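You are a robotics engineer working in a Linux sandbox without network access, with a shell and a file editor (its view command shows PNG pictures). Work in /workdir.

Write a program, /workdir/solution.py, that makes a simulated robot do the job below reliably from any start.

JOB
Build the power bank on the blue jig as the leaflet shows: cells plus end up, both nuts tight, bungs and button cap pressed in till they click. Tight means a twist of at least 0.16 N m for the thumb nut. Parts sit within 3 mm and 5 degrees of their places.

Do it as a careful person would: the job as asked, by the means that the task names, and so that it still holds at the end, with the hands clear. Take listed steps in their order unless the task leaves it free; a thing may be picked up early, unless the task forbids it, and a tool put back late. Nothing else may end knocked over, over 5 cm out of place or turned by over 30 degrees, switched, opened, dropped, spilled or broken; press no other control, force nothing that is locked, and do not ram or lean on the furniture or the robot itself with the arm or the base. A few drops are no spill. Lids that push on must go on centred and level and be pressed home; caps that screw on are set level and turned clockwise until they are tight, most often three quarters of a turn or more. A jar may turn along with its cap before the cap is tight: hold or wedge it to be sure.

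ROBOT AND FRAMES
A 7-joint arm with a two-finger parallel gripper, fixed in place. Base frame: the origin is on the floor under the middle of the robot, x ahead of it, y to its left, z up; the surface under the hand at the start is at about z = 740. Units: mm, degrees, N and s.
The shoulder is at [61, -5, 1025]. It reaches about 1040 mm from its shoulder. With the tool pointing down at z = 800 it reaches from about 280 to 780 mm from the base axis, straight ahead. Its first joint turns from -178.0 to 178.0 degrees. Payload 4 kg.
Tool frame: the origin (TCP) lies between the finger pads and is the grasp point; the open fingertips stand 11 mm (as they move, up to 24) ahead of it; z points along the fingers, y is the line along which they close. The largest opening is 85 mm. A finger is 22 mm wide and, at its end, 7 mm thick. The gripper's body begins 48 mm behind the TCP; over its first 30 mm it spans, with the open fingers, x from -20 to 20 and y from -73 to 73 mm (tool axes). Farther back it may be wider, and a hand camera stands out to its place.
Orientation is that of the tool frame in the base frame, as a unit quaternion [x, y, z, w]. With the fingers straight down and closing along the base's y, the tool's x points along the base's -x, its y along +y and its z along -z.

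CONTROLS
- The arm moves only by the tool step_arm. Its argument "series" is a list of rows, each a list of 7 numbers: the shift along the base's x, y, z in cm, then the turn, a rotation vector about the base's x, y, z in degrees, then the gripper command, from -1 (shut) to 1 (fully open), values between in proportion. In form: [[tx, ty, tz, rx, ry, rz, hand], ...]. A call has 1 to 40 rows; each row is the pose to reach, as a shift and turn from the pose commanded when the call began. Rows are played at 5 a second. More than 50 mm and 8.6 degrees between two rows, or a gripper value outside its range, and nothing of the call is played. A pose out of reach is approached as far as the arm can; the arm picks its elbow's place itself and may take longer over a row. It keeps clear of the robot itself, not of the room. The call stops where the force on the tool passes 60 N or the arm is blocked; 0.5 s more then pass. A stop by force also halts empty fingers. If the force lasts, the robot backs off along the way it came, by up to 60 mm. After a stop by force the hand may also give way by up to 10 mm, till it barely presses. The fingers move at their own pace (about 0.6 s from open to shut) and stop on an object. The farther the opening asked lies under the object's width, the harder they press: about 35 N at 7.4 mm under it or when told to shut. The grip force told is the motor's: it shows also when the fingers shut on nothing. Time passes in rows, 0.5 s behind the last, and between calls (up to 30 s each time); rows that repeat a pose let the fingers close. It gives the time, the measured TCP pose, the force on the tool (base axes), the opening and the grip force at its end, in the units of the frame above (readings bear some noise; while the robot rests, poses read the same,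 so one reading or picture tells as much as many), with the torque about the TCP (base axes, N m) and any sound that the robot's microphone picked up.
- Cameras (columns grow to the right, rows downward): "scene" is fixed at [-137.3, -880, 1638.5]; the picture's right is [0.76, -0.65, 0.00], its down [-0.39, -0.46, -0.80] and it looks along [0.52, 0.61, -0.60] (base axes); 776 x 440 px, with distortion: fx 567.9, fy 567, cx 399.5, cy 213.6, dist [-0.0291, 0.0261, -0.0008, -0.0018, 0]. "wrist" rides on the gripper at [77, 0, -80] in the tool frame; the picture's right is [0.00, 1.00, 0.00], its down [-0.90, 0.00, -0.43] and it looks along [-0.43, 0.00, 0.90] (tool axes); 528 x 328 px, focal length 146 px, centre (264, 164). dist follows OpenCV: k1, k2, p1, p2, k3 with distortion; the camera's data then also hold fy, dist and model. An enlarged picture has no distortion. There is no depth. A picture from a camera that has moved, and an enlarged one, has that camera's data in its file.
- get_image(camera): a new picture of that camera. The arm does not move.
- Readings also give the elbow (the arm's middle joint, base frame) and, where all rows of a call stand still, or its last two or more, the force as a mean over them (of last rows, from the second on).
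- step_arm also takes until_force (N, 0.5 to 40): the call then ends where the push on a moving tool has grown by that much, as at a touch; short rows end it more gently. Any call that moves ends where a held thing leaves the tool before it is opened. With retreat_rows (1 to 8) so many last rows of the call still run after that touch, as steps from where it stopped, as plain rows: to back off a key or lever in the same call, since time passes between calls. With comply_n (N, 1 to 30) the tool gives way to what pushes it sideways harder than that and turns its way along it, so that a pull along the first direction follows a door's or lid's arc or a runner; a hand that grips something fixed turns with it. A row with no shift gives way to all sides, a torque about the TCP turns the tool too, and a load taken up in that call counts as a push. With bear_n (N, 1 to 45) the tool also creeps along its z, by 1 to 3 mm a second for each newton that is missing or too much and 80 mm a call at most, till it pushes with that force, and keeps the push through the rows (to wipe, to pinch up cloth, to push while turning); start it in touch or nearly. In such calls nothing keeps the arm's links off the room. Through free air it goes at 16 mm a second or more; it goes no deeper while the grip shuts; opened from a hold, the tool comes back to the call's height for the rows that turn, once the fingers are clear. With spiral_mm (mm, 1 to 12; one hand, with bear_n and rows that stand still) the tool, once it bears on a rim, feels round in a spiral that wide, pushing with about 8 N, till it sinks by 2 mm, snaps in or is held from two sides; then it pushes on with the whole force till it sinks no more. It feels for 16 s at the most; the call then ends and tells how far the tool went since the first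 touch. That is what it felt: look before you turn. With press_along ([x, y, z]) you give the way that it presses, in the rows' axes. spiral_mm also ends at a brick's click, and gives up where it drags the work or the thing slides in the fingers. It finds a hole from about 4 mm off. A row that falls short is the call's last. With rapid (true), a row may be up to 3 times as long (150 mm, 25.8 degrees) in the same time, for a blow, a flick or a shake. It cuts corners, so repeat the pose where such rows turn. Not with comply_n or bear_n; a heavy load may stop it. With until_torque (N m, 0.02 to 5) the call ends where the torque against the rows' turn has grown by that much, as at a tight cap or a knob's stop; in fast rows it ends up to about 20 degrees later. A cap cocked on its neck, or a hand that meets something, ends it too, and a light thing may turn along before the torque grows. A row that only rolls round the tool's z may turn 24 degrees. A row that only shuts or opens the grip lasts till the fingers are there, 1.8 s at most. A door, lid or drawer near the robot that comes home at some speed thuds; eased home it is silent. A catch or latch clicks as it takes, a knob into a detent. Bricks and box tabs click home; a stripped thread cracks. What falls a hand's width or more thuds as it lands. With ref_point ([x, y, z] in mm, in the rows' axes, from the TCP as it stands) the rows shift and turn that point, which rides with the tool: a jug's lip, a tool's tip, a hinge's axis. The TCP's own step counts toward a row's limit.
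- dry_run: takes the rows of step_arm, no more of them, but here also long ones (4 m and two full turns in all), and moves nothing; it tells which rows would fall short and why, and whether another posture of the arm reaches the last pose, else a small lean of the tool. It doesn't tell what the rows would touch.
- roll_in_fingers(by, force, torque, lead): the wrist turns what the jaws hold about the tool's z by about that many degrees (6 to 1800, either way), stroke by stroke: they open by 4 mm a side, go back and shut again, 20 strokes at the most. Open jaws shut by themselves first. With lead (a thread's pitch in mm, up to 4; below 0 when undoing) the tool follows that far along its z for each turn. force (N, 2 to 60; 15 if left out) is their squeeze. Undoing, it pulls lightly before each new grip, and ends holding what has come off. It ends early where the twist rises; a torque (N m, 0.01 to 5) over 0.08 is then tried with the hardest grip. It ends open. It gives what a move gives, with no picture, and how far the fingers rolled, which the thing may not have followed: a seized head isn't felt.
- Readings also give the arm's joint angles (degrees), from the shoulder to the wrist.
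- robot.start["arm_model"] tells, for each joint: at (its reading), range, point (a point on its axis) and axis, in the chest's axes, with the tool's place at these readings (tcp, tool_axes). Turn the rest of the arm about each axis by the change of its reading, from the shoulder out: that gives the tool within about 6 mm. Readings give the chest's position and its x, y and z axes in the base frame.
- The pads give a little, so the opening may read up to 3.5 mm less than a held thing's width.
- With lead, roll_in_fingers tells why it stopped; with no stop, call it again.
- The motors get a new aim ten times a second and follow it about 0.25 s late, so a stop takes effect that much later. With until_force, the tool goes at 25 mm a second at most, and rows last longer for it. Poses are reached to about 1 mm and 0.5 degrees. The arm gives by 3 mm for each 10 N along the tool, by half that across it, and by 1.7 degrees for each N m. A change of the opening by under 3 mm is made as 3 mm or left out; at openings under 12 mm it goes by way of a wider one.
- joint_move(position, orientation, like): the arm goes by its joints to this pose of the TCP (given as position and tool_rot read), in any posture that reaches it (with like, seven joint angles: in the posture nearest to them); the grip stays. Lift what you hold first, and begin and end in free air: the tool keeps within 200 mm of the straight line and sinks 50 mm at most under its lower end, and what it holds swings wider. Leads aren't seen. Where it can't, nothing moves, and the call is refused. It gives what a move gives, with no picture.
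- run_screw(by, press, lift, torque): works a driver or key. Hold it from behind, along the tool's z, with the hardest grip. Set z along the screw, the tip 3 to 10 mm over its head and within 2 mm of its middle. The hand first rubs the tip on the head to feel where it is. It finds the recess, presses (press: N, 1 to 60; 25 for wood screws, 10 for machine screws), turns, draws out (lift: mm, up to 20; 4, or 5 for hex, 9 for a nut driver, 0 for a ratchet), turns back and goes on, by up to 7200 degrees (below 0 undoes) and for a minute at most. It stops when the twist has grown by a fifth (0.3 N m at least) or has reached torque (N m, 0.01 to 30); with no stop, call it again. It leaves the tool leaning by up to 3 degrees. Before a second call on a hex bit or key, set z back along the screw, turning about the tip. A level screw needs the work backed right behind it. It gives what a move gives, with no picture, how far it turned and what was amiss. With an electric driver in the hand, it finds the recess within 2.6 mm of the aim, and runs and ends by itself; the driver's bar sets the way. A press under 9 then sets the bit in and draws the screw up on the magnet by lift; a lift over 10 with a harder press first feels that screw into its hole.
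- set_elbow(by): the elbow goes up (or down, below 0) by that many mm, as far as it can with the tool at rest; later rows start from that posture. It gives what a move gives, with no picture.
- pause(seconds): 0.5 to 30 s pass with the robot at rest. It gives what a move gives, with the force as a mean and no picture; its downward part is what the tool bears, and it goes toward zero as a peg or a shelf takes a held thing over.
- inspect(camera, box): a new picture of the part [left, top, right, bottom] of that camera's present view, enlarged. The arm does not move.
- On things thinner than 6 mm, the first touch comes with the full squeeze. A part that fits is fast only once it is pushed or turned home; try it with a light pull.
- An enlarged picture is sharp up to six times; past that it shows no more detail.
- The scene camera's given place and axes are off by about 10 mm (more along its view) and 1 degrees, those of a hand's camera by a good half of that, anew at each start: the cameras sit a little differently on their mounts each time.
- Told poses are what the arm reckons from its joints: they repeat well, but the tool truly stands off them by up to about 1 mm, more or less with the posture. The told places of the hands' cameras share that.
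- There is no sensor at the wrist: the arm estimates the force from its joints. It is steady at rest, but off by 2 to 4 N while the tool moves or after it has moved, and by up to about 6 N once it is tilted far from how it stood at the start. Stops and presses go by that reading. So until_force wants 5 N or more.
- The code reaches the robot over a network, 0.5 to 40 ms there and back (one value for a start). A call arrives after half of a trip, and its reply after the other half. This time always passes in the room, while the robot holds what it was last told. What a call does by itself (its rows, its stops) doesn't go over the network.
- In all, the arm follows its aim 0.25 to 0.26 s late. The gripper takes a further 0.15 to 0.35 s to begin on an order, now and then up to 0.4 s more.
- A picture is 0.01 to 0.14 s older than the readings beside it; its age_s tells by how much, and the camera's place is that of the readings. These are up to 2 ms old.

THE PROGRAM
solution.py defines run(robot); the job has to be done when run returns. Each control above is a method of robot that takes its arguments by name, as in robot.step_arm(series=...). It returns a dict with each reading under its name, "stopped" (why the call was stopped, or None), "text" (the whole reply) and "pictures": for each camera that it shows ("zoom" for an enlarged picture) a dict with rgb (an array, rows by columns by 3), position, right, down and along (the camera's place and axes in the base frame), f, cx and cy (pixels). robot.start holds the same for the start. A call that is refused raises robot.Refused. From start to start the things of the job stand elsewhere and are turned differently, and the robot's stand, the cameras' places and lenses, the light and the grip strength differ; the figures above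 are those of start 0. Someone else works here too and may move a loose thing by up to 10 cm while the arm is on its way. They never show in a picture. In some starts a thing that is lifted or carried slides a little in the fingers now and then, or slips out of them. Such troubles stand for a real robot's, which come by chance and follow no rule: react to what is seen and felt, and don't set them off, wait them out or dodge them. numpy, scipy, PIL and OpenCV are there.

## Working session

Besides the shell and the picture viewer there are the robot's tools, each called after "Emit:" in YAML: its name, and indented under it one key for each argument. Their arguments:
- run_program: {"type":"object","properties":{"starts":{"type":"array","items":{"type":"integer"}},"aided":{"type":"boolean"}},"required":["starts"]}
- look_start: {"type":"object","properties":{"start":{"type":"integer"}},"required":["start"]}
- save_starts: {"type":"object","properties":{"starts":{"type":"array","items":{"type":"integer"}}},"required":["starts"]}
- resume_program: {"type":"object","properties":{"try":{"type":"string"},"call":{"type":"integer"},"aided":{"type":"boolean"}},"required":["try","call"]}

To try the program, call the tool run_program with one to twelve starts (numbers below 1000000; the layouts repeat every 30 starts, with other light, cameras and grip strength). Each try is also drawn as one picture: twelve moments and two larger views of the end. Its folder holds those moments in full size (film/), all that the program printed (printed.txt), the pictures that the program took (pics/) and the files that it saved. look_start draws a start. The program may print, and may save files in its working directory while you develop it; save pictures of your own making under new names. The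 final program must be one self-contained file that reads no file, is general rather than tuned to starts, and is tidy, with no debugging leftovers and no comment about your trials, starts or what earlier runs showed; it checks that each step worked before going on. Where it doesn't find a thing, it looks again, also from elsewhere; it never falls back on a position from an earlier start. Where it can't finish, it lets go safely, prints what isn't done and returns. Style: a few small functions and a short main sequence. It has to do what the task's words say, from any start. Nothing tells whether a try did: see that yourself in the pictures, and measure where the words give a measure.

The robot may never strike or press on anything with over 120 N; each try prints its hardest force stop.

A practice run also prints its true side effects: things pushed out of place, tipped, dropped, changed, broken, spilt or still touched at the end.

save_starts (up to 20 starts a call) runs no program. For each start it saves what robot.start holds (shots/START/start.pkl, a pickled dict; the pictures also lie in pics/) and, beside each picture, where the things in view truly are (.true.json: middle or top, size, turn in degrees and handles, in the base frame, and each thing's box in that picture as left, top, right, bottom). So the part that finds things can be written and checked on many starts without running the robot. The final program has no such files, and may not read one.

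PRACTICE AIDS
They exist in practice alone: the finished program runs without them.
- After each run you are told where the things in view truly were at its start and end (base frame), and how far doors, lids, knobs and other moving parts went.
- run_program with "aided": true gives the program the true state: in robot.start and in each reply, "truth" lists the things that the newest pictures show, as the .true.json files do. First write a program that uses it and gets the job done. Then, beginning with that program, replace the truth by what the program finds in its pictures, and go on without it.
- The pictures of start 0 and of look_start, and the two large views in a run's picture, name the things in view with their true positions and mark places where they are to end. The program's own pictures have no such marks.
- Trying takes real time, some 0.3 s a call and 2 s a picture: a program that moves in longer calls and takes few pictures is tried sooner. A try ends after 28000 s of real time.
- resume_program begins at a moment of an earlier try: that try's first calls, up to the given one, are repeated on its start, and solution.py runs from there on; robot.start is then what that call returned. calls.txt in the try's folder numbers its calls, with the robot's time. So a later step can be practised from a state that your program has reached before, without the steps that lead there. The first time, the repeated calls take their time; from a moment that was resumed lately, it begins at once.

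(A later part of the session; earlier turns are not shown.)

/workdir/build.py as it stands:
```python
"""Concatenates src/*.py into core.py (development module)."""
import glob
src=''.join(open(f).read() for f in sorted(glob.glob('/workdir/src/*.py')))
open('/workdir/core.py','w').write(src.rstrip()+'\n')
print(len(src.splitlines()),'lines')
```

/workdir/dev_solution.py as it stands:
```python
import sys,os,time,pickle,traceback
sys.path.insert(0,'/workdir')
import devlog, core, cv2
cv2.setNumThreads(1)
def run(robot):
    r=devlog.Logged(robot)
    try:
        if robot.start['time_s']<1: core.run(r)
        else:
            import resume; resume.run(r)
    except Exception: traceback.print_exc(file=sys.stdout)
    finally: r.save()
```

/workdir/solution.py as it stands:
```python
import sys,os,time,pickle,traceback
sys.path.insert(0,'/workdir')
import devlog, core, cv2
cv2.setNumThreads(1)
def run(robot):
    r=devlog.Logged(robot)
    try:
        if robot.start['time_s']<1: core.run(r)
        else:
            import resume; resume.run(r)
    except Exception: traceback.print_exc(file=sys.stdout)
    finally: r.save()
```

```bash
cd /workdir; cat src/70_work.py
```

```text
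# ---------------------------------------------------------------- handling parts

@dataclass
class Seat:
    """Where parts of a kind go; heights are those of their underside above the cradle's."""
    kind: Kind
    places: tuple      # along the cradle
    level: float       # when it is home
    mouth: float       # when it starts to go in
    guide: Kind        # what the camera aims it by
    fasten: object     # how it is put in
    steepest: int = 50  # how far the fingers may slant to it
    drop: float = 0.5  # how far it may slide home by itself


def take(bench, thing, plan):
    """Picks a thing up, after a last look from just above it."""
    arm = bench.arm
    say("plan", plan.cost, plan.width, plan.play, "drop", plan.drop, "tool z", plan.grasp[:3, 2], (plan.goal @ inv(plan.held))[:3, 2], "held", plan.held[:3, 3])  # DBG
    bench.travel(drawn_in(nudged(plan.grasp, 30 * UP), np.inf), opening=plan.width + plan.play[0])
    seen = fit(thing, [bench.watch(thing)], (3, 3, 0.2, 0.1, 0.1, 3), 3)
    say("hover", desc(seen), seen.middle - thing.middle)  # DBG
    if seen.score < 0.5 * thing.score or norm(seen.middle - thing.middle) > 4:
        raise Trouble(f"the {thing.kind.name} has moved")
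    grasp = seen.pose @ inv(thing.pose) @ plan.grasp
    arm.move(nudged(grasp, 22 * UP))
    if arm.lower(grasp, 0, force=8) > 1.5:
        raise Trouble(f"the fingers met something by the {thing.kind.name}")
    arm.move(opening=plan.width - 9, rest=3)
    say("grip", arm.opening, arm.reply["grip_force"], arm.reply["wrist_force"])  # DBG
    if not -4 < arm.opening - plan.width < 1.5:
        arm.move(opening=plan.width + plan.play[0], rest=3)
        raise Trouble(f"the {thing.kind.name} was not gripped")
    thing.held = nudged(plan.held, shift_between(arm.pose, grasp) @ grasp[:3, :3] * (1, 0, 1))
    if arm.move(nudged(arm.aim, 22 * UP), step=6, rest=0):
        raise Trouble(f"the {thing.kind.name} did not come up")


def bring(bench, thing, goal):
    """Carries the held thing to a pose and measures where it sits in the fingers."""
    arm = bench.arm
    bench.travel(goal @ inv(thing.held), np.vstack(Thing(thing.kind, thing.held).solids()))
    thing.pose, axes = arm.pose @ thing.held, arm.pose[:3, :3]
    view = bench.watch(thing)
    seen = fit(thing, [view], (0.7, 0.3, 0.7, 0.1, 0.3, 0.1), 1.5, axes)
    slid = fit(thing, [view], (3, 0.3, 3, 0.1, 8, 0.1), 6, axes)
    for one in (seen, slid):  # DBG
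        say("held", one.score, "shift", (one.middle - thing.middle) @ axes, "turn", turn_between(thing.pose, one.pose) @ axes, arm.opening)  # DBG
    if slid.score > seen.score + 0.08:
        seen = slid
    if not arm.gripping:
        raise Trouble(f"the {thing.kind.name} has left the fingers")
    if seen.score > 0.2:
        thing.pose, thing.held = seen.pose, inv(arm.pose) @ seen.pose
    return view


def let_go(arm, thing, plan):
    thing.pose, thing.held = arm.pose @ thing.held, None
    arm.move(opening=plan.width + plan.play[1], rest=3)
    arm.move(nudged(arm.aim, 30 * UP), step=8)


def set_down(bench, thing, plan):
    """Puts the held thing down on the table."""
    arm = bench.arm
    bring(bench, thing, nudged(plan.goal, 12 * UP))
    tool = plan.goal @ inv(thing.held)
    arm.move(nudged(tool, 6 * UP))
    arm.move(nudged(tool, UP * (arm.lower(tool, 1, -3) + 0.3)))
    let_go(arm, thing, plan)


def turn_over(bench, thing):
    """A plan to move a thing to a clear spot: upright if that can be done, else as it can."""
    spot = bench.free_spot(thing)
    for rest, _ in thing.kind.rests():
        goals = [frame(spot, (0, 0, yaw)) @ rest for yaw in range(0, 360, 30)]
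        plan = plan_grip(bench, thing, goals, 180, 0.5, moving_only=True)
        if plan:
            return plan
    raise Trouble(f"there is no way to grip the {thing.kind.name}")


def recover(bench, thing, plan):
    """Frees the hand after a failed step; what it still holds is put down on the table."""
    arm = bench.arm
    thing.failures += 1
    if thing.held is not None and arm.gripping:
        spot, tool = bench.free_spot(thing), plan.goal @ inv(thing.held)
        plan.goal = nudged(plan.goal, spot - plan.goal[:3, 3], UP * (bearing(spot) - bearing(tool[:3, 3])))
        plan.goal[2, 3] += bench.table - carry(plan.goal, thing.kind.corners)[:, 2].min()
        try:
            return set_down(bench, thing, plan)
        except Trouble:
            if arm.gripping:
                raise
    if thing.held is not None:
        thing.pose, thing.held = frame((*(arm.pose @ thing.held)[:2, 3], bench.table)), None
    arm.move(drawn_in(nudged(arm.aim, 30 * UP), np.inf), step=8)


# ---------------------------------------------------------------- building

def aim(bench, thing, plan, seat):
    """Brings the part over its seat; returns the tool's pose with the part home."""
    over, long = UP * (seat.mouth - seat.level + 8), seat.guide is ROD and thing.kind.size[0] > 100
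    view = bring(bench, thing, nudged(plan.goal, over + 30 * long * plan.goal[:3, 1]))
    if seat.guide is ROD:
        along = bench.built(CRADLE)[0].pose[:3, 0]
        places = [plan.goal[:3, 3] - UP * seat.level + x * long * along for x in RODS]
        guide = Thing(ROD, frame(min(places, key=lambda place: norm(place - view.eye[:3, 3]))))
    else:
        guide = next(other for other in bench.things if other.kind is seat.guide)
    hiders = thing.solids() + [solid for other in bench.built(LID) + bench.built(SLEEVE) for solid in other.solids()]
    view = view.behind(hiders if seat.guide is ROD else bench.near(guide))
    seen = fit(guide, [view], (0.7, 0.7, 0.1, 0.01, 0.01, 0.01), 2)
    say("guide", desc(seen), seen.middle - guide.middle)  # DBG
    tool = nudged(plan.goal, (seen.middle - guide.middle) * (seen.score > 0.3)) @ inv(thing.held)
    bench.arm.move(nudged(tool, over - 3 * UP), step=10, rest=2)
    return tool


def feel_in(arm, tool, mouth, end, enough):
    """Lowers a part through the mouth of its seat toward `end`, and tries again round about
    while it is held up higher than `enough`."""
    height = arm.lower(tool, mouth, end)
    for k in range(1, 31):
        if not arm.gripping:
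            break
        if height < enough:
            return
        beside = nudged(tool, carry(frame(turn=UP * 137.5 * k), (0.42 * np.sqrt(k), 0, 0)))
        arm.move(nudged(arm.aim, 2 * UP), nudged(beside, UP * (height + 2)), rest=0)
        height = arm.lower(beside, height, end)
    raise Trouble("the part did not go in")


def slide_in(arm, tool, depth, drop):
    feel_in(arm, tool, depth, drop if drop > 0.5 else -3, drop + 3)


def screw_on(arm, tool, depth, _):
    """Slips a nut over the rod's tip and turns it until it is down and tight."""
    feel_in(arm, tool, depth, 0, depth - 3.5)
    for _ in range(8):
        reply = arm.note(arm.robot.roll_in_fingers(by=1800, force=15, torque=0.25, lead=0.8))
        say("roll", shift_between(tool, arm.pose), reply["text"].split("elbow")[-1].replace("\n", " | "))  # DBG
        if "torque asked" in (reply["stopped"] or "") and shift_between(tool, arm.pose)[2] < 3:
            return
    raise Trouble("the nut did not get tight")


def press_in(arm, tool, depth, _):
    """Sets a stem into its hole and presses until it clicks."""
    arm.sounds.clear()
    for _ in range(3):
        feel_in(arm, tool, depth, -3, depth - 2.5)
        arm.move(rest=10, bear_n=35, spiral_mm=1, press_along=[0, 0, -1])
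        say("press", shift_between(tool, arm.pose), arm.reply["text"].split("z of:")[-1].replace("\n", " | "))  # DBG
        if "snap" in str(arm.sounds):
            return
        arm.move(nudged(tool, UP * (depth + 4)), step=3)
    raise Trouble("the part did not click")


SEATS = (Seat(CRADLE, (0,), 0, 9, JIG, slide_in),
         Seat(CELL, POCKETS, 5, 24, CRADLE, slide_in, drop=8),
         Seat(PILLAR, RODS, 24, 120, ROD, slide_in, drop=25),
         Seat(BAR, (0,), 70, 120, ROD, slide_in),
         Seat(SPACER, RODS, 79, 120, ROD, slide_in, drop=25),
         Seat(BOARD, (0,), 88, 120, ROD, slide_in),
         Seat(SLEEVE, (0,), 10, 120, ROD, slide_in),
         Seat(LID, (0,), 101, 120, ROD, slide_in),
         Seat(NUT, RODS, 109, 120, ROD, screw_on, steepest=0),
         Seat(CAP, (0,), 102.5, 109, LID, press_in, steepest=0),
         Seat(BUNG, SLOTS, 102, 109, LID, press_in, steepest=0))


def install(bench, seat, goal):
    """Fetches a part and builds it in at the goal."""
    for _ in range(10):
        thing, plan = bench.locate(seat.kind), None
        try:
            plan = plan_grip(bench, thing, [goal], seat.steepest, seat.drop)
            if plan:
                take(bench, thing, plan)
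                seat.fasten(bench.arm, aim(bench, thing, plan, seat), seat.mouth - seat.level, plan.drop)
                let_go(bench.arm, thing, plan)
                thing.pose, thing.seated = goal, True
                return thing
            plan = turn_over(bench, thing)
            take(bench, thing, plan)
            set_down(bench, thing, plan)
        except Trouble as trouble:
            print(f"{seat.kind.name}: {trouble}; trying again")
            say("TROUBLE", trouble)  # DBG
            recover(bench, thing, plan)
    raise Trouble(f"a {seat.kind.name} could not be built in")


def build(bench):
    for seat in SEATS:
        for x in seat.places[len(bench.built(seat.kind)):]:
            say("=====", seat.kind.name, x)  # DBG
            base = bench.built(CRADLE)[0].pose if bench.built(CRADLE) else bench.jig.pose @ frame((0, 0, 12))
            thing = install(bench, seat, base @ frame((x, 0, seat.level)))
            if seat.kind is CRADLE:
                views = [bench.glance(thing.middle, 220, 260, turned, 25) for turned in (-60, 0, 60)]
                thing.pose = fit(thing, views, (2, 2, 0.1, 0.01, 0.01, 1)).pose
                say("cradle", desc(thing), inv(bench.jig.pose) @ thing.pose[:, 3])  # DBG
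            checkpoint(bench, seat, x)  # DBG


def run(robot):
    arm = Arm(robot)
    bench = Bench(arm)
    try:
        arm.unwind()
        bench.find_jig()
        bench.take_stock()
        checkpoint(bench, None, 0)  # DBG
        build(bench)
        print("Done.")
    except (Trouble, robot.Refused) as trouble:
        print("Not done:", trouble)
    arm.move(drawn_in(nudged(arm.aim, 100 * UP), np.inf))
```

```bash
cd /workdir; python build.py; cp dev_solution.py solution.py; cat devlog.py; cat off.py; cat vs.py; ls runs
```

```text
1254 lines
"""Development wrapper: records every call and reply."""
import pickle, os, time, numpy as np
class Logged:
    def __init__(self, robot):
        CURRENT[0]=self; self._r=robot; self.start=robot.start; self.Refused=robot.Refused; self.log=[('start',{},robot.start)]; self.t0=time.time()
    def __getattr__(self,name):
        f=getattr(self._r,name)
        def call(**kw):
            r=f(**kw); self.log.append((name,kw,r)); return r
        return call
    def save(self):
        import cv2
        out=[]
        for n,kw,r in self.log:
            r=dict(r); r['pictures']={k:{**v,'rgb':cv2.imencode('.png',v['rgb'])[1]} for k,v in r.get('pictures',{}).items()}
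            out.append((n,kw,r))
        pickle.dump(out,open('log.pkl','wb'))
        print('real time',round(time.time()-self.t0),'calls',len(out),'pics',sum(len(r['pictures']) for _,_,r in out))
def load(d):
    import cv2
    L=pickle.load(open(d+'/log.pkl','rb'))
    for n,kw,r in L:
        for v in r['pictures'].values(): v['rgb']=cv2.imdecode(v['rgb'],1)
    return L
CURRENT=[None]; SHOWN=[]
def say(*a):
    n=len(CURRENT[0].log)-1 if CURRENT[0] else 0
    s=f'[{n}] '+' '.join(str(np.round(x,2).tolist()) if isinstance(x,(np.ndarray,float,list,tuple)) else str(x) for x in a)
    if CURRENT[0]: open('trace.txt','a').write(s+'\n')
    else: print(s)
def desc(t):
    m=t.middle; P=t.pose
    return f"{t.kind.name.split()[-1]}({m[0]:.1f},{m[1]:.1f},{m[2]:.1f} y{np.degrees(np.arctan2(P[1,0],P[0,0])):.1f} t{np.degrees(np.arccos(np.clip(P[2,2],-1,1))):.1f} s{t.score:.2f})"
def show(view,*things):
    """Draws the things (first green, last magenta) on the view."""
    import cv2
    if not CURRENT[0]: return
    im=np.clip(view.rgb,0,255).astype(np.uint8)
    for t,col in zip(things,[(0,255,0),(255,0,255)][-len(things):]):
        P=view.outline(t.kind,t.pose,110)[0]@t.pose[:3,:3].T+t.pose[:3,3]
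        for p in view.project(P[view.shows(P)]): cv2.circle(im,tuple((p*16).astype(int)),10,col,-1,cv2.LINE_AA,4)
    n=len(CURRENT[0].log)-1; SHOWN.append(n); k=SHOWN.count(n)
    cv2.imwrite(f'v{n:04d}_{k}.jpg',im[...,::-1])
def checkpoint(bench,seat,x):
    if not CURRENT[0]: return
    n=len(CURRENT[0].log)-1
    try: D=pickle.load(open('checkpoints.pkl','rb'))
    except Exception: D={}
    D[n]=dict(things=[(t.kind.name,t.pose,t.score,t.seated) for t in bench.things],mount=bench.camera.mount,white=bench.camera.white,table=bench.table,area=bench.area,asked=bench.arm.asked,done=(seat.kind.name if seat else None,x))
    pickle.dump(D,open('checkpoints.pkl','wb')); say('checkpoint',n)
"""Offline helpers: rebuild views from a logged run."""
import glob,types,numpy as np,cv2
from devlog import load
from ml import sheet
import core as C
def replay(d):
    L=load(d); robot=types.SimpleNamespace(start=L[0][2]); arm=C.Arm(robot); cam=C.Camera(arm); out={}
    for i,(n,kw,r) in enumerate(L):
        if 'position' in r: arm.note(r)
        if 'zoom' in r['pictures'] and kw.get('camera')=='wrist': out[i]=C.View(cam,r['pictures']['zoom']); out[i].i=i; out[i].raw=r['pictures']['zoom']['rgb']
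    return cam,out
def survey(s):
    cam,v=replay(glob.glob(f'/workdir/runs/01[12]_start{s}')[0]); v=list(v.values()); return cam,v[:15],v[15:]
X,Y=np.mgrid[1000:150:-1,780:-700:-1]
def ortho(views,z=745):
    P=np.dstack([X,Y,np.full(X.shape,z)]); best=np.full(X.shape,9.); out=np.zeros(X.shape+(3,),np.uint8)
    for v in views:
        p=v.project(P).astype(np.float32); d=(abs(p-(264,164))/(264,164)).max(2); m=(d<best)&(d<1); best[m]=d[m]
        out[m]=cv2.remap(v.raw,p[...,0],p[...,1],cv2.INTER_LINEAR)[m]
    return out
def draw(v,things,crop=None):
    im=v.raw.copy()
    for t in things:
        if (C.carry(C.inv(v.eye),t.middle)[2]<20): continue
        P,n,rim=v.outline(t.kind,t.pose,90); P=C.carry(t.pose,P)
        for p in v.project(P[v.shows(P)]): cv2.circle(im,tuple((p*16).astype(int)),6,(255,0,255),-1,cv2.LINE_AA,4)
    if crop:
        c=v.project(things[0].middle); im=cv2.getRectSubPix(im,(crop,crop*328//528),tuple(map(float,c)))
    return im
def desc(t): 
    m=t.middle; return f"{t.kind.name[-6:]}({m[0]:.1f},{m[1]:.1f},{m[2]:.1f}) yaw{C.heading(t.pose[:3,0]):.1f} tilt{C.angle(t.pose[:3,2],C.UP):.0f} s{t.score:.2f}"
def calibrated(s):
    cam,vs,cs=survey(s)
    cam.white=np.median(np.vstack([v.rgb[::8,::8].reshape(-1,3) for v in vs]),0).astype(np.float32)
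    p=next(C.spots(C.JIG,vs,np.array([(400,-300),(700,400)]),750,[])); jig=C.search(C.JIG,[v for v in vs if v.shows(p[None],-30)[0]],p,40,[740])
    near=[v for v in vs if v.shows(jig.middle[None],-30)[0]]
    jig=C.calibrate(cam,jig,cs+near)
    return cam,vs,cs,jig
def bench_of(s):
    cam,vs,cs,jig=calibrated(s); b=C.Bench(cam.arm); b.camera=cam; jig.pose[2,3]=740; b.jig=jig; b.things=[jig]; b.area=jig.middle[:2]+C.TABLE
    return b,vs
KINDS={k.name:k for k in vars(C).values() if isinstance(k,C.Kind)}
def known(s):
    import pickle
    b,vs=bench_of(s); b.things=[C.Thing(KINDS[n],p,sc) for n,p,sc in pickle.load(open(f'/tmp/things{s}.pkl','rb'))]; b.jig=b.things[0]; return b,vs
def bench_at(run,n=None):
    """The bench as at a checkpoint, and all views of the run by call number."""
    import pickle
    d=glob.glob('/workdir/runs/'+run+'*')[0]; cam,V=replay(d); D=pickle.load(open(d+'/checkpoints.pkl','rb')); S=D[n or min(D)]
    b=C.Bench(cam.arm); b.camera=cam; b.things=[C.Thing(KINDS[k],p,s,z) for k,p,s,z in S['things']]; b.jig=b.things[0]
    b.table,b.area,cam.mount,cam.white=S['table'],S['area'],S['mount'],S['white']
    return b,V
"""vs.py run cols scale names... : sheet of annotated views"""
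import sys,glob,cv2
from ml import sheet
d=glob.glob('/workdir/runs/'+sys.argv[1]+'*')[0]; F=[]
for a in sys.argv[4:]:
    lo,_,hi=a.partition('-'); F+=[f for f in sorted(glob.glob(d+'/v*.jpg')) if int(lo)<=int(f[-10:-6])<=int(hi or lo)]
sheet([cv2.imread(f)[...,::-1] for f in F],[f[-10:-4] for f in F],'/tmp/m.png',int(sys.argv[2]),float(sys.argv[3]))
002_start0
003_start0
004_start0
005_start0
006_start0
008_start0
009_start0
010_start0
011_start0
011_start1
011_start2
011_start3
011_start4
011_start5
011_start6
011_start7
011_start8
011_start9
012_start10
012_start11
012_start12
012_start13
012_start14
012_start15
012_start16
012_start17
012_start18
012_start19
013_start0
014_start0
015_start0
016_start0
017_start0
018_start0
```

Emit:
run_program:
  starts: [1,2,3,4,5,6]

```text
start 1: the program ran to its end; ended at 800 s after 394 calls; force stops 0; side effects: none; picture: runs/019_start1/film.png
truly, at the start (base frame, mm): cell cradle middle [595.0, 326.0, 800.0], turned -69.0 degrees; round cell middle [324.0, 345.0, 772.0], turned 18.0 degrees; round cell middle [401.0, 237.0, 780.0], turned -54.0 degrees; round cell middle [541.0, 196.0, 772.0], turned -17.0 degrees; round cell middle [741.0, 426.0, 772.0], turned 172.0 degrees; round cell middle [450.0, 224.0, 780.0], turned 96.0 degrees; round cell middle [633.0, 42.0, 772.0], turned 130.0 degrees; brass pillar middle [456.0, 73.0, 763.0], turned 29.0 degrees; nylon spacer middle [375.0, -290.0, 744.0], turned -144.0 degrees; brass pillar middle [523.0, 437.0, 763.0], turned -101.0 degrees; nylon spacer middle [444.0, -437.0, 744.0], turned 73.0 degrees; contact bar middle [459.0, -154.0, 760.0], turned -89.0 degrees; booster board middle [524.0, -152.0, 762.0], turned -89.0 degrees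; case sleeve middle [750.0, 245.0, 785.0], turned -104.0 degrees; port lid middle [589.0, -151.0, 760.0], turned -89.0 degrees; thumb nut middle [429.0, -267.0, 754.0], turned -120.0 degrees
truly, at the end (base frame, mm): cell cradle middle [547.0, 55.0, 812.0], turned 90.0 degrees; round cell middle [547.0, 3.0, 789.0], turned 52.0 degrees; round cell middle [309.0, 349.0, 773.0], turned 110.0 degrees; round cell middle [547.0, 44.0, 789.0], turned 32.0 degrees; round cell middle [547.0, 86.0, 789.0], turned -135.0 degrees; round cell middle [547.0, 23.0, 789.0], turned 161.0 degrees; round cell middle [546.0, 66.0, 789.0], turned -168.0 degrees; brass pillar middle [456.0, 73.0, 763.0], turned 29.0 degrees; nylon spacer middle [375.0, -290.0, 744.0], turned -144.0 degrees; brass pillar middle [523.0, 437.0, 763.0], turned -101.0 degrees; nylon spacer middle [444.0, -437.0, 744.0], turned 73.0 degrees; contact bar middle [459.0, -154.0, 760.0], turned -89.0 degrees; booster board middle [524.0, -152.0, 762.0], turned -89.0 degrees; case sleeve middle [750.0, 245.0, 785.0], turned -104.0 degrees; port lid middle [589.0, -151.0, 760.0], turned -89.0 degrees; thumb nut middle [429.0, -267.0, 754.0], turned -120.0 degrees
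cell: the arm was stopped on its way (stopped in row 5: the held thing left the tool; the commanded pose is now the measured one); trying again
cell: the part did not go in; trying again
cell: there is no way to grip the cell; trying again
cell: there is no way to grip the cell; trying again
cell: there is no way to grip the cell; trying again
cell: there is no way to grip the cell; trying again
cell: there is no way to grip the cell; trying again
cell: there is no way to grip the cell; trying again
Not done: a cell could not be built in
real time 837 calls 395 pics 85

start 2: the program ran to its end; ended at 567 s after 301 calls; force stops 0; side effects: none; picture: runs/019_start2/film.png
truly, at the start (base frame, mm): cell cradle middle [565.0, 562.0, 800.0], turned -24.0 degrees; round cell middle [410.0, 442.0, 772.0], turned 140.0 degrees; round cell middle [511.0, 380.0, 780.0], turned -40.0 degrees; round cell middle [328.0, 186.0, 772.0], turned 6.0 degrees; round cell middle [561.0, 430.0, 780.0], turned 60.0 degrees; round cell middle [561.0, 380.0, 780.0], turned 110.0 degrees; round cell middle [742.0, 184.0, 772.0], turned -113.0 degrees; brass pillar middle [664.0, 51.0, 763.0], turned 77.0 degrees; nylon spacer middle [472.0, -276.0, 746.0], turned 96.0 degrees; nylon spacer middle [751.0, -352.0, 744.0], turned -160.0 degrees; contact bar middle [523.0, -120.0, 760.0], turned -90.0 degrees; booster board middle [588.0, -120.0, 762.0], turned -90.0 degrees; case sleeve middle [698.0, 391.0, 785.0], turned -99.0 degrees; port lid middle [653.0, -120.0, 760.0], turned -90.0 degrees; thumb nut middle [440.0, -18.0, 746.0], turned 83.0 degrees; thumb nut middle [702.0, -307.0, 751.0], turned 158.0 degrees
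truly, at the end (base frame, mm): cell cradle middle [299.0, -243.0, 750.0], turned -158.0 degrees; round cell middle [410.0, 442.0, 772.0], turned 140.0 degrees; round cell middle [511.0, 380.0, 780.0], turned -40.0 degrees; round cell middle [328.0, 186.0, 772.0], turned 6.0 degrees; round cell middle [561.0, 430.0, 780.0], turned 60.0 degrees; round cell middle [561.0, 380.0, 780.0], turned 110.0 degrees; round cell middle [742.0, 184.0, 772.0], turned -113.0 degrees; brass pillar middle [664.0, 51.0, 763.0], turned 77.0 degrees; nylon spacer middle [472.0, -276.0, 746.0], turned 96.0 degrees; nylon spacer middle [751.0, -352.0, 744.0], turned -160.0 degrees; contact bar middle [523.0, -120.0, 760.0], turned -90.0 degrees; booster board middle [588.0, -120.0, 762.0], turned -90.0 degrees; case sleeve middle [698.0, 391.0, 785.0], turned -99.0 degrees; port lid middle [653.0, -120.0, 760.0], turned -90.0 degrees; thumb nut middle [440.0, -18.0, 746.0], turned 83.0 degrees; thumb nut middle [702.0, -307.0, 751.0], turned 158.0 degrees
cradle: the cradle was not gripped; trying again
cradle: the part did not go in; trying again
Not done: no cradle was found
real time 641 calls 302 pics 98

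start 3: the program ran to its end; ended at 1731 s after 692 calls; force stops 0; side effects: none; picture: runs/019_start3/film.png
truly, at the start (base frame, mm): cell cradle middle [667.0, 333.0, 800.0], turned -91.0 degrees; round cell middle [316.0, 323.0, 772.0], turned 70.0 degrees; round cell middle [469.0, 432.0, 772.0], turned -148.0 degrees; round cell middle [412.0, 244.0, 772.0], turned -54.0 degrees; round cell middle [427.0, 397.0, 772.0], turned -92.0 degrees; round cell middle [569.0, 360.0, 780.0], turned 116.0 degrees; round cell middle [638.0, 182.0, 772.0], turned -113.0 degrees; brass pillar middle [421.0, 44.0, 763.0], turned 81.0 degrees; nylon spacer middle [420.0, -304.0, 744.0], turned -118.0 degrees; brass pillar middle [437.0, 158.0, 763.0], turned 63.0 degrees; nylon spacer middle [434.0, -343.0, 744.0], turned -89.0 degrees; contact bar middle [523.0, -120.0, 760.0], turned -90.0 degrees; booster board middle [588.0, -120.0, 762.0], turned -90.0 degrees; case sleeve middle [700.0, 479.0, 785.0], turned 8.0 degrees; port lid middle [653.0, -120.0, 760.0], turned -90.0 degrees; thumb nut middle [616.0, -362.0, 746.0], turned -1.0 degrees
truly, at the end (base frame, mm): cell cradle middle [546.0, 105.0, 812.0], turned 90.0 degrees; case sleeve middle [547.0, 105.0, 807.0], turned 90.0 degrees; port lid middle [547.0, 106.0, 857.0], turned 90.0 degrees; thumb nut middle [547.0, 36.0, 867.0], turned 36.0 degrees; thumb nut middle [546.0, 174.0, 867.0], turned -105.0 degrees; dust bung middle [668.0, -287.0, 754.0], turned -126.0 degrees; dust bung middle [632.0, 7.0, 746.0], turned 28.0 degrees; button cap middle [433.0, -242.0, 748.0], turned 48.0 degrees; kit board middle [591.0, -185.0, 749.0], turned -90.0 degrees
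pillar: the part did not go in; trying again
button cap: there is no way to grip the button cap; trying again
button cap: there is no way to grip the button cap; trying again
button cap: there is no way to grip the button cap; trying again
button cap: there is no way to grip the button cap; trying again
button cap: there is no way to grip the button cap; trying again
button cap: there is no way to grip the button cap; trying again
button cap: there is no way to grip the button cap; trying again
button cap: there is no way to grip the button cap; trying again
button cap: there is no way to grip the button cap; trying again
button cap: there is no way to grip the button cap; trying again
Not done: a button cap could not be built in
real time 2379 calls 693 pics 122

start 4: the program ran to its end; ended at 596 s after 264 calls; force stops 0; side effects: none; picture: runs/019_start4/film.png
truly, at the start (base frame, mm): cell cradle middle [428.0, 481.0, 800.0], turned 93.0 degrees; round cell middle [416.0, 328.0, 772.0], turned -154.0 degrees; round cell middle [450.0, 279.0, 772.0], turned 113.0 degrees; round cell middle [390.0, 48.0, 772.0], turned -147.0 degrees; round cell middle [566.0, 448.0, 772.0], turned 54.0 degrees; round cell middle [610.0, 268.0, 772.0], turned 37.0 degrees; round cell middle [656.0, 67.0, 772.0], turned -82.0 degrees; brass pillar middle [451.0, 84.0, 763.0], turned -166.0 degrees; nylon spacer middle [400.0, -288.0, 744.0], turned -28.0 degrees; brass pillar middle [635.0, 16.0, 763.0], turned -38.0 degrees; nylon spacer middle [495.0, -274.0, 752.0], turned -114.0 degrees; contact bar middle [523.0, -169.0, 760.0], turned -90.0 degrees; booster board middle [588.0, -170.0, 762.0], turned -90.0 degrees; case sleeve middle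 [678.0, 300.0, 785.0], turned 85.0 degrees; port lid middle [653.0, -170.0, 760.0], turned -90.0 degrees; thumb nut middle [752.0, -177.0, 746.0], turned -122.0 degrees
truly, at the end (base frame, mm): cell cradle middle [547.0, 55.0, 812.0], turned 90.0 degrees; round cell middle [547.0, 46.0, 789.0], turned -106.0 degrees; round cell middle [546.0, 24.0, 789.0], turned 152.0 degrees; round cell middle [547.0, 4.0, 789.0], turned -77.0 degrees; round cell middle [546.0, 87.0, 789.0], turned 118.0 degrees; round cell middle [615.0, 304.0, 749.0], turned -32.0 degrees; round cell middle [547.0, 66.0, 789.0], turned 23.0 degrees; brass pillar middle [451.0, 84.0, 763.0], turned -166.0 degrees; nylon spacer middle [400.0, -288.0, 744.0], turned -28.0 degrees; brass pillar middle [635.0, 16.0, 763.0], turned -38.0 degrees; nylon spacer middle [495.0, -274.0, 752.0], turned -114.0 degrees; contact bar middle [523.0, -169.0, 760.0], turned -90.0 degrees; booster board middle [588.0, -170.0, 762.0], turned -90.0 degrees; case sleeve middle [678.0, 300.0, 785.0], turned 85.0 degrees; port lid middle [653.0, -170.0, 760.0], turned -90.0 degrees; thumb nut middle [752.0, -177.0, 746.0], turned -122.0 degrees
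cell: the arm was stopped on its way (stopped in row 6: the held thing left the tool; the commanded pose is now the measured one); trying again
cell: there is no way to grip the cell; trying again
cell: there is no way to grip the cell; trying again
cell: there is no way to grip the cell; trying again
cell: there is no way to grip the cell; trying again
cell: there is no way to grip the cell; trying again
cell: there is no way to grip the cell; trying again
cell: there is no way to grip the cell; trying again
cell: there is no way to grip the cell; trying again
cell: there is no way to grip the cell; trying again
cell: there is no way to grip the cell; trying again
Not done: a cell could not be built in
real time 640 calls 265 pics 76

start 5: the program ran to its end; ended at 1721 s after 823 calls; force stops 0; side effects: none; picture: runs/019_start5/film.png
truly, at the start (base frame, mm): cell cradle middle [664.0, 210.0, 800.0], turned -28.0 degrees; round cell middle [556.0, 402.0, 772.0], turned 49.0 degrees; round cell middle [430.0, 269.0, 780.0], turned -49.0 degrees; round cell middle [422.0, 219.0, 780.0], turned 1.0 degrees; round cell middle [678.0, 422.0, 772.0], turned 144.0 degrees; round cell middle [479.0, 261.0, 780.0], turned 101.0 degrees; round cell middle [715.0, -12.0, 772.0], turned -114.0 degrees; brass pillar middle [408.0, 384.0, 763.0], turned -166.0 degrees; nylon spacer middle [625.0, -358.0, 752.0], turned -33.0 degrees; brass pillar middle [566.0, 367.0, 763.0], turned -171.0 degrees; contact bar middle [528.0, -208.0, 760.0], turned -89.0 degrees; booster board middle [593.0, -207.0, 762.0], turned -89.0 degrees; case sleeve middle [828.0, 360.0, 785.0], turned -131.0 degrees; port lid middle [658.0, -206.0, 760.0], turned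 -89.0 degrees; thumb nut middle [636.0, -63.0, 746.0], turned 52.0 degrees; thumb nut middle [699.0, -318.0, 754.0], turned -56.0 degrees
truly, at the end (base frame, mm): cell cradle middle [547.0, 5.0, 812.0], turned 90.0 degrees; case sleeve middle [547.0, 4.0, 807.0], turned -90.0 degrees; port lid middle [547.0, 5.0, 857.0], turned 90.0 degrees; thumb nut middle [547.0, -64.0, 867.0], turned 19.0 degrees; thumb nut middle [350.0, -317.0, 746.0], turned -55.0 degrees; dust bung middle [456.0, -501.0, 746.0], turned -116.0 degrees; dust bung middle [432.0, -65.0, 746.0], turned -128.0 degrees; button cap middle [432.0, -283.0, 748.0], turned 77.0 degrees; kit board middle [597.0, -272.0, 749.0], turned -89.0 degrees
thumb nut: the nut did not get tight; trying again
thumb nut: the part did not go in; trying again
thumb nut: there is no way to grip the thumb nut; trying again
thumb nut: the part did not go in; trying again
thumb nut: the part did not go in; trying again
thumb nut: there is no way to grip the thumb nut; trying again
thumb nut: the part did not go in; trying again
thumb nut: there is no way to grip the thumb nut; trying again
thumb nut: the part did not go in; trying again
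thumb nut: there is no way to grip the thumb nut; trying again
Not done: a thumb nut could not be built in
real time 2357 calls 824 pics 127

start 6: the program ran to its end; ended at 559 s after 236 calls; force stops 0; side effects: none; picture: runs/019_start6/film.png
truly, at the start (base frame, mm): cell cradle middle [684.0, 199.0, 800.0], turned -174.0 degrees; round cell middle [378.0, 441.0, 772.0], turned 87.0 degrees; round cell middle [353.0, 252.0, 772.0], turned 41.0 degrees; round cell middle [421.0, 330.0, 772.0], turned -102.0 degrees; round cell middle [699.0, 530.0, 772.0], turned -56.0 degrees; round cell middle [465.0, 322.0, 772.0], turned 89.0 degrees; round cell middle [682.0, 109.0, 772.0], turned 180.0 degrees; brass pillar middle [422.0, 166.0, 763.0], turned -92.0 degrees; nylon spacer middle [482.0, -147.0, 744.0], turned 51.0 degrees; brass pillar middle [805.0, 463.0, 763.0], turned -44.0 degrees; contact bar middle [557.0, -146.0, 760.0], turned -94.0 degrees; booster board middle [622.0, -150.0, 762.0], turned -94.0 degrees; case sleeve middle [640.0, 376.0, 785.0], turned -109.0 degrees; port lid middle [687.0, -154.0, 760.0], turned -94.0 degrees; thumb nut middle [412.0, -89.0, 746.0], turned -111.0 degrees; thumb nut middle [624.0, 19.0, 746.0], turned -20.0 degrees
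truly, at the end (base frame, mm): cell cradle middle [546.0, 105.0, 812.0], turned -90.0 degrees; round cell middle [546.0, 115.0, 789.0], turned 104.0 degrees; round cell middle [547.0, 52.0, 789.0], turned 89.0 degrees; round cell middle [546.0, 73.0, 789.0], turned -56.0 degrees; round cell middle [699.0, 530.0, 772.0], turned -56.0 degrees; round cell middle [547.0, 94.0, 789.0], turned 137.0 degrees; round cell middle [546.0, 135.0, 789.0], turned -121.0 degrees; brass pillar middle [422.0, 166.0, 763.0], turned -92.0 degrees; nylon spacer middle [482.0, -147.0, 744.0], turned 51.0 degrees; brass pillar middle [805.0, 463.0, 763.0], turned -44.0 degrees; nylon spacer middle [728.0, 67.0, 744.0], turned 131.0 degrees; contact bar middle [557.0, -146.0, 760.0], turned -94.0 degrees; booster board middle [622.0, -150.0, 762.0], turned -94.0 degrees; case sleeve middle [640.0, 376.0, 785.0], turned -109.0 degrees; port lid middle [687.0, -154.0, 760.0], turned -94.0 degrees; thumb nut middle [412.0, -89.0, 746.0], turned -111.0 degrees
cell: there is no way to grip the cell; trying again
cell: there is no way to grip the cell; trying again
cell: there is no way to grip the cell; trying again
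cell: there is no way to grip the cell; trying again
cell: there is no way to grip the cell; trying again
cell: there is no way to grip the cell; trying again
cell: there is no way to grip the cell; trying again
cell: there is no way to grip the cell; trying again
cell: there is no way to grip the cell; trying again
cell: there is no way to grip the cell; trying again
Not done: a cell could not be built in
real time 597 calls 237 pics 69
```

```bash
cd /workdir; grep -n "=====\|TROUBLE" runs/019_start1/trace.txt | head -40; awk '/TROUBLE/{c++} c>=0' runs/019_start1/trace.txt | sed -n '1,3p'; grep -B12 -A32 -m1 TROUBLE runs/019_start1/trace.txt | cut -c1-230
```

```text
5:[46] ===== cradle 0
21:[82] ===== cell -52.5
27:[95] TROUBLE the arm was stopped on its way (stopped in row 5: the held thing left the tool; the commanded pose is now the measured one)
38:[114] ===== cell -31.5
49:[133] ===== cell -10.5
60:[151] ===== cell 10.5
71:[169] ===== cell 31.5
86:[197] ===== cell 52.5
152:[344] TROUBLE the part did not go in
157:[357] TROUBLE there is no way to grip the cell
159:[364] TROUBLE there is no way to grip the cell
161:[371] TROUBLE there is no way to grip the cell
163:[378] TROUBLE there is no way to grip the cell
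165:[385] TROUBLE there is no way to grip the cell
167:[392] TROUBLE there is no way to grip the cell
[14] lower [4, 0, -4, -8] end [0.27, -0.39, 0.02] True [0.9, 0.4, -0.3] [0.05, -0.03, 0.05] 0.0
[16] jig jig(546.3,55.0,746.0 y89.3 t0.0 s0.70) [-5.27, -3.05, 0.86] [0.17, 0.34, 0.69]
[46] stock jig(546.3,55.0,746.0 y89.3 t0.0 s0.70) leaflet(848.8,-112.8,766.2 y91.0 t1.2 s0.46) tray(528.1,-215.6,744.8 y-89.4 t0.4 s0.40) rack(414.7,206.9,752.7 y77.5 t0.2 s0.31) sleeve(749.3,245.0,785.1 y76.0 t0.3 s0.55) bar(458.8,-155.0,761.2 y90.8 t0.1 s0.26) board(523.6,-151.5,757.1 y90.7 t0.0 s0.40) cradle(595.3,325.8,751.8 y110.7 t0.1 s0.50) lid(588.8,-150.8,760.6 y90.6 t0.1 s0.47) cell(632.7,41.0,772.4 y1.0 t0.0 s0.63) cell(400.8,235.9,780.5 y1.1 t0.3 s0.53) cell(741.1,426.0,772.1 y4.2 t0.1 s0.43) cell(542.5,196.3,772.4 y1.5 t0.3 s0.41) cell(324.6,345.1,772.4 y-5.4 t0.1 s0.38) cell(449.1,226.5,781.0 y-5.5 t0.3 s0.36) pillar(524.2,438.1,762.4 y-5.5 t0.1 s0.48) pillar(453.0,74.3,764.1 y10.7 t0.1 s0.43) bung(692.1,-381.9,745.6 y101.1 t90.0 s0.46) bung(697.6,-339.4,746.0 y127.1 t90.0 s0.41) cap(619.8,-487.2,748.1 y1.3 t180.0 s0.49) nut(685.7,-18.8,746.9 y3.5 t0.0 s0.43) nut(429.2,-266.3,755.0 y-0.2 t0.0 s0.37) spacer(443.3,-436.7,745.0 y2.9 t0.0 s0.46) spacer(372.8,-290.3,744.5 y0.7 t0.0 s0.39)
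[66] lower [6.11, -3.0] end [0.03, 0.44, 5.11] True [1.8, 0.3, 0.6] [0.06, -0.09, -0.1] 26.0
[68] lower [5.11, -3.0] end [0.27, -0.38, 4.01] True [1.4, 0.6, 0.1] [-0.12, -0.09, 0.18] 26.0
[70] lower [4.01, -3.0] end [-0.02, 0.75, 5.51] True [2.0, -0.8, 0.7] [0.24, -0.06, 0.08] 26.0
[72] lower [5.51, -3.0] end [0.45, -0.23, 0.21] True [1.1, 0.0, -0.1] [-0.01, -0.05, 0.18] 26.0
[82] cradle cradle(545.9,54.9,764.0 y89.3 t0.0 s0.69) [-0.14, 0.38, 12.03, 1.0]
[82] checkpoint 82
[82] ===== cell -52.5
[88] measure cell(401.5,236.5,780.4 y3.8 t0.1 s0.60) cell(401.5,236.5,780.5 y3.7 t0.2 s0.60)
[88] plan 0.34 18.3 [11, 11] drop 0 tool z [0.0, 0.0, -1.0] [0.0, 0.0, -1.0] held [0.0, -0.0, 72.51]
[90] hover cell(401.2,237.3,780.4 y3.8 t0.1 s0.60) [-0.29, 0.85, 0.0]
[92] lower [0] end [-0.25, 0.53, 0.34] False [2.2, -0.9, -1.1] [0.14, 0.16, -0.07] 29.6
[93] grip 18.5 19.5 [2.1, -1.0, -1.0]
[95] TROUBLE the arm was stopped on its way (stopped in row 5: the held thing left the tool; the commanded pose is now the measured one)
[101] measure cell(321.6,346.2,772.8 y-3.5 t0.1 s0.59) cell(321.6,346.3,772.8 y-2.1 t0.3 s0.59)
[101] plan 0.35 18.3 [11, 11] drop 0 tool z [-0.0, 0.0, -1.0] [0.0, 0.0, -1.0] held [0.0, -0.0, 72.51]
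[103] hover cell(321.0,346.8,772.7 y-3.1 t0.1 s0.54) [-0.61, 0.55, -0.05]
[105] lower [0] end [-0.21, -0.52, 0.24] False [0.3, 0.4, -1.2] [0.05, -0.03, 0.01] 29.2
[106] grip 18.5 20.7 [1.4, -0.3, 0.2]
[110] held 0.28 shift [-0.51, -0.02, -0.05] turn [-0.01, -0.15, 0.0] 17.9
[110] held 0.31 shift [1.03, -0.43, -2.41] turn [-0.06, -1.96, -0.0] 17.9
[110] guide cradle(545.5,54.9,764.0 y89.3 t0.0 s0.45) [-0.37, 0.03, 0.0]
[112] lower [19, -3] end [0.9, 0.16, 0.15] True [0.1, -0.9, -0.2] [0.25, 0.08, -0.03] 17.9
[114] checkpoint 114
[114] ===== cell -31.5
[120] measure cell(449.8,224.5,780.5 y-6.8 t0.3 s0.62) cell(449.7,224.5,780.4 y-7.0 t0.5 s0.62)
[120] plan 0.36 18.3 [11, 11] drop 0 tool z [-0.0, 0.0, -1.0] [0.0, 0.0, -1.0] held [0.0, -0.0, 72.51]
[122] hover cell(449.4,225.5,780.5 y-6.2 t0.3 s0.59) [-0.37, 1.01, -0.01]
[124] lower [0] end [0.66, 0.02, -0.16] False [0.3, -0.5, -1.4] [0.26, -0.03, 0.01] 29.2
[125] grip 18.5 17.7 [0.2, -0.4, -1.3]
[129] held 0.28 shift [0.23, -0.06, 0.18] turn [-0.03, -0.03, 0.0] 18.5
[129] held 0.29 shift [1.04, -0.31, -1.02] turn [-0.06, -0.4, 0.0] 18.5
[129] guide cradle(545.7,54.8,764.1 y89.3 t0.0 s0.47) [-0.15, -0.04, 0.0]
[131] lower [19, -3] end [0.77, -0.27, -0.38] False [-0.3, 1.2, 2.8] [-0.13, -0.04, -0.05] 17.9
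[133] checkpoint 133
[133] ===== cell -10.5
[139] measure cell(541.3,195.3,772.2 y-4.5 t0.2 s0.61) cell(541.3,195.3,772.2 y-5.0 t0.2 s0.61)
[139] plan 0.37 18.3 [11, 11] drop 0 tool z [-0.0, 0.0, -1.0] [0.0, 0.0, -1.0] held [0.0, -0.0, 72.51]
[141] hover cell(540.8,195.8,772.2 y-4.2 t0.2 s0.55) [-0.42, 0.54, 0.01]
[143] lower [0] end [0.39, 0.05, -0.03] False [-0.2, -0.3, -0.2] [0.07, -0.08, -0.22] 29.2
[144] grip 17.9 21.4 [-0.1, -0.3, 0.0]
[147] held 0.36 shift [-0.1, -0.5, 0.06] turn [-0.05, -0.06, 0.0] 17.9
[147] held 0.38 shift [1.65, -0.49, -3.13] turn [0.0, -1.55, -0.0] 17.9
[147] guide cradle(545.7,54.6,764.1 y89.3 t0.0 s0.48) [-0.22, -0.23, 0.0]
[149] lower [19, -3] end [0.32, -0.21, -0.5] True [2.3, 1.3, -0.4] [-0.07, 0.15, -0.08] 17.9
[151] checkpoint 151
```

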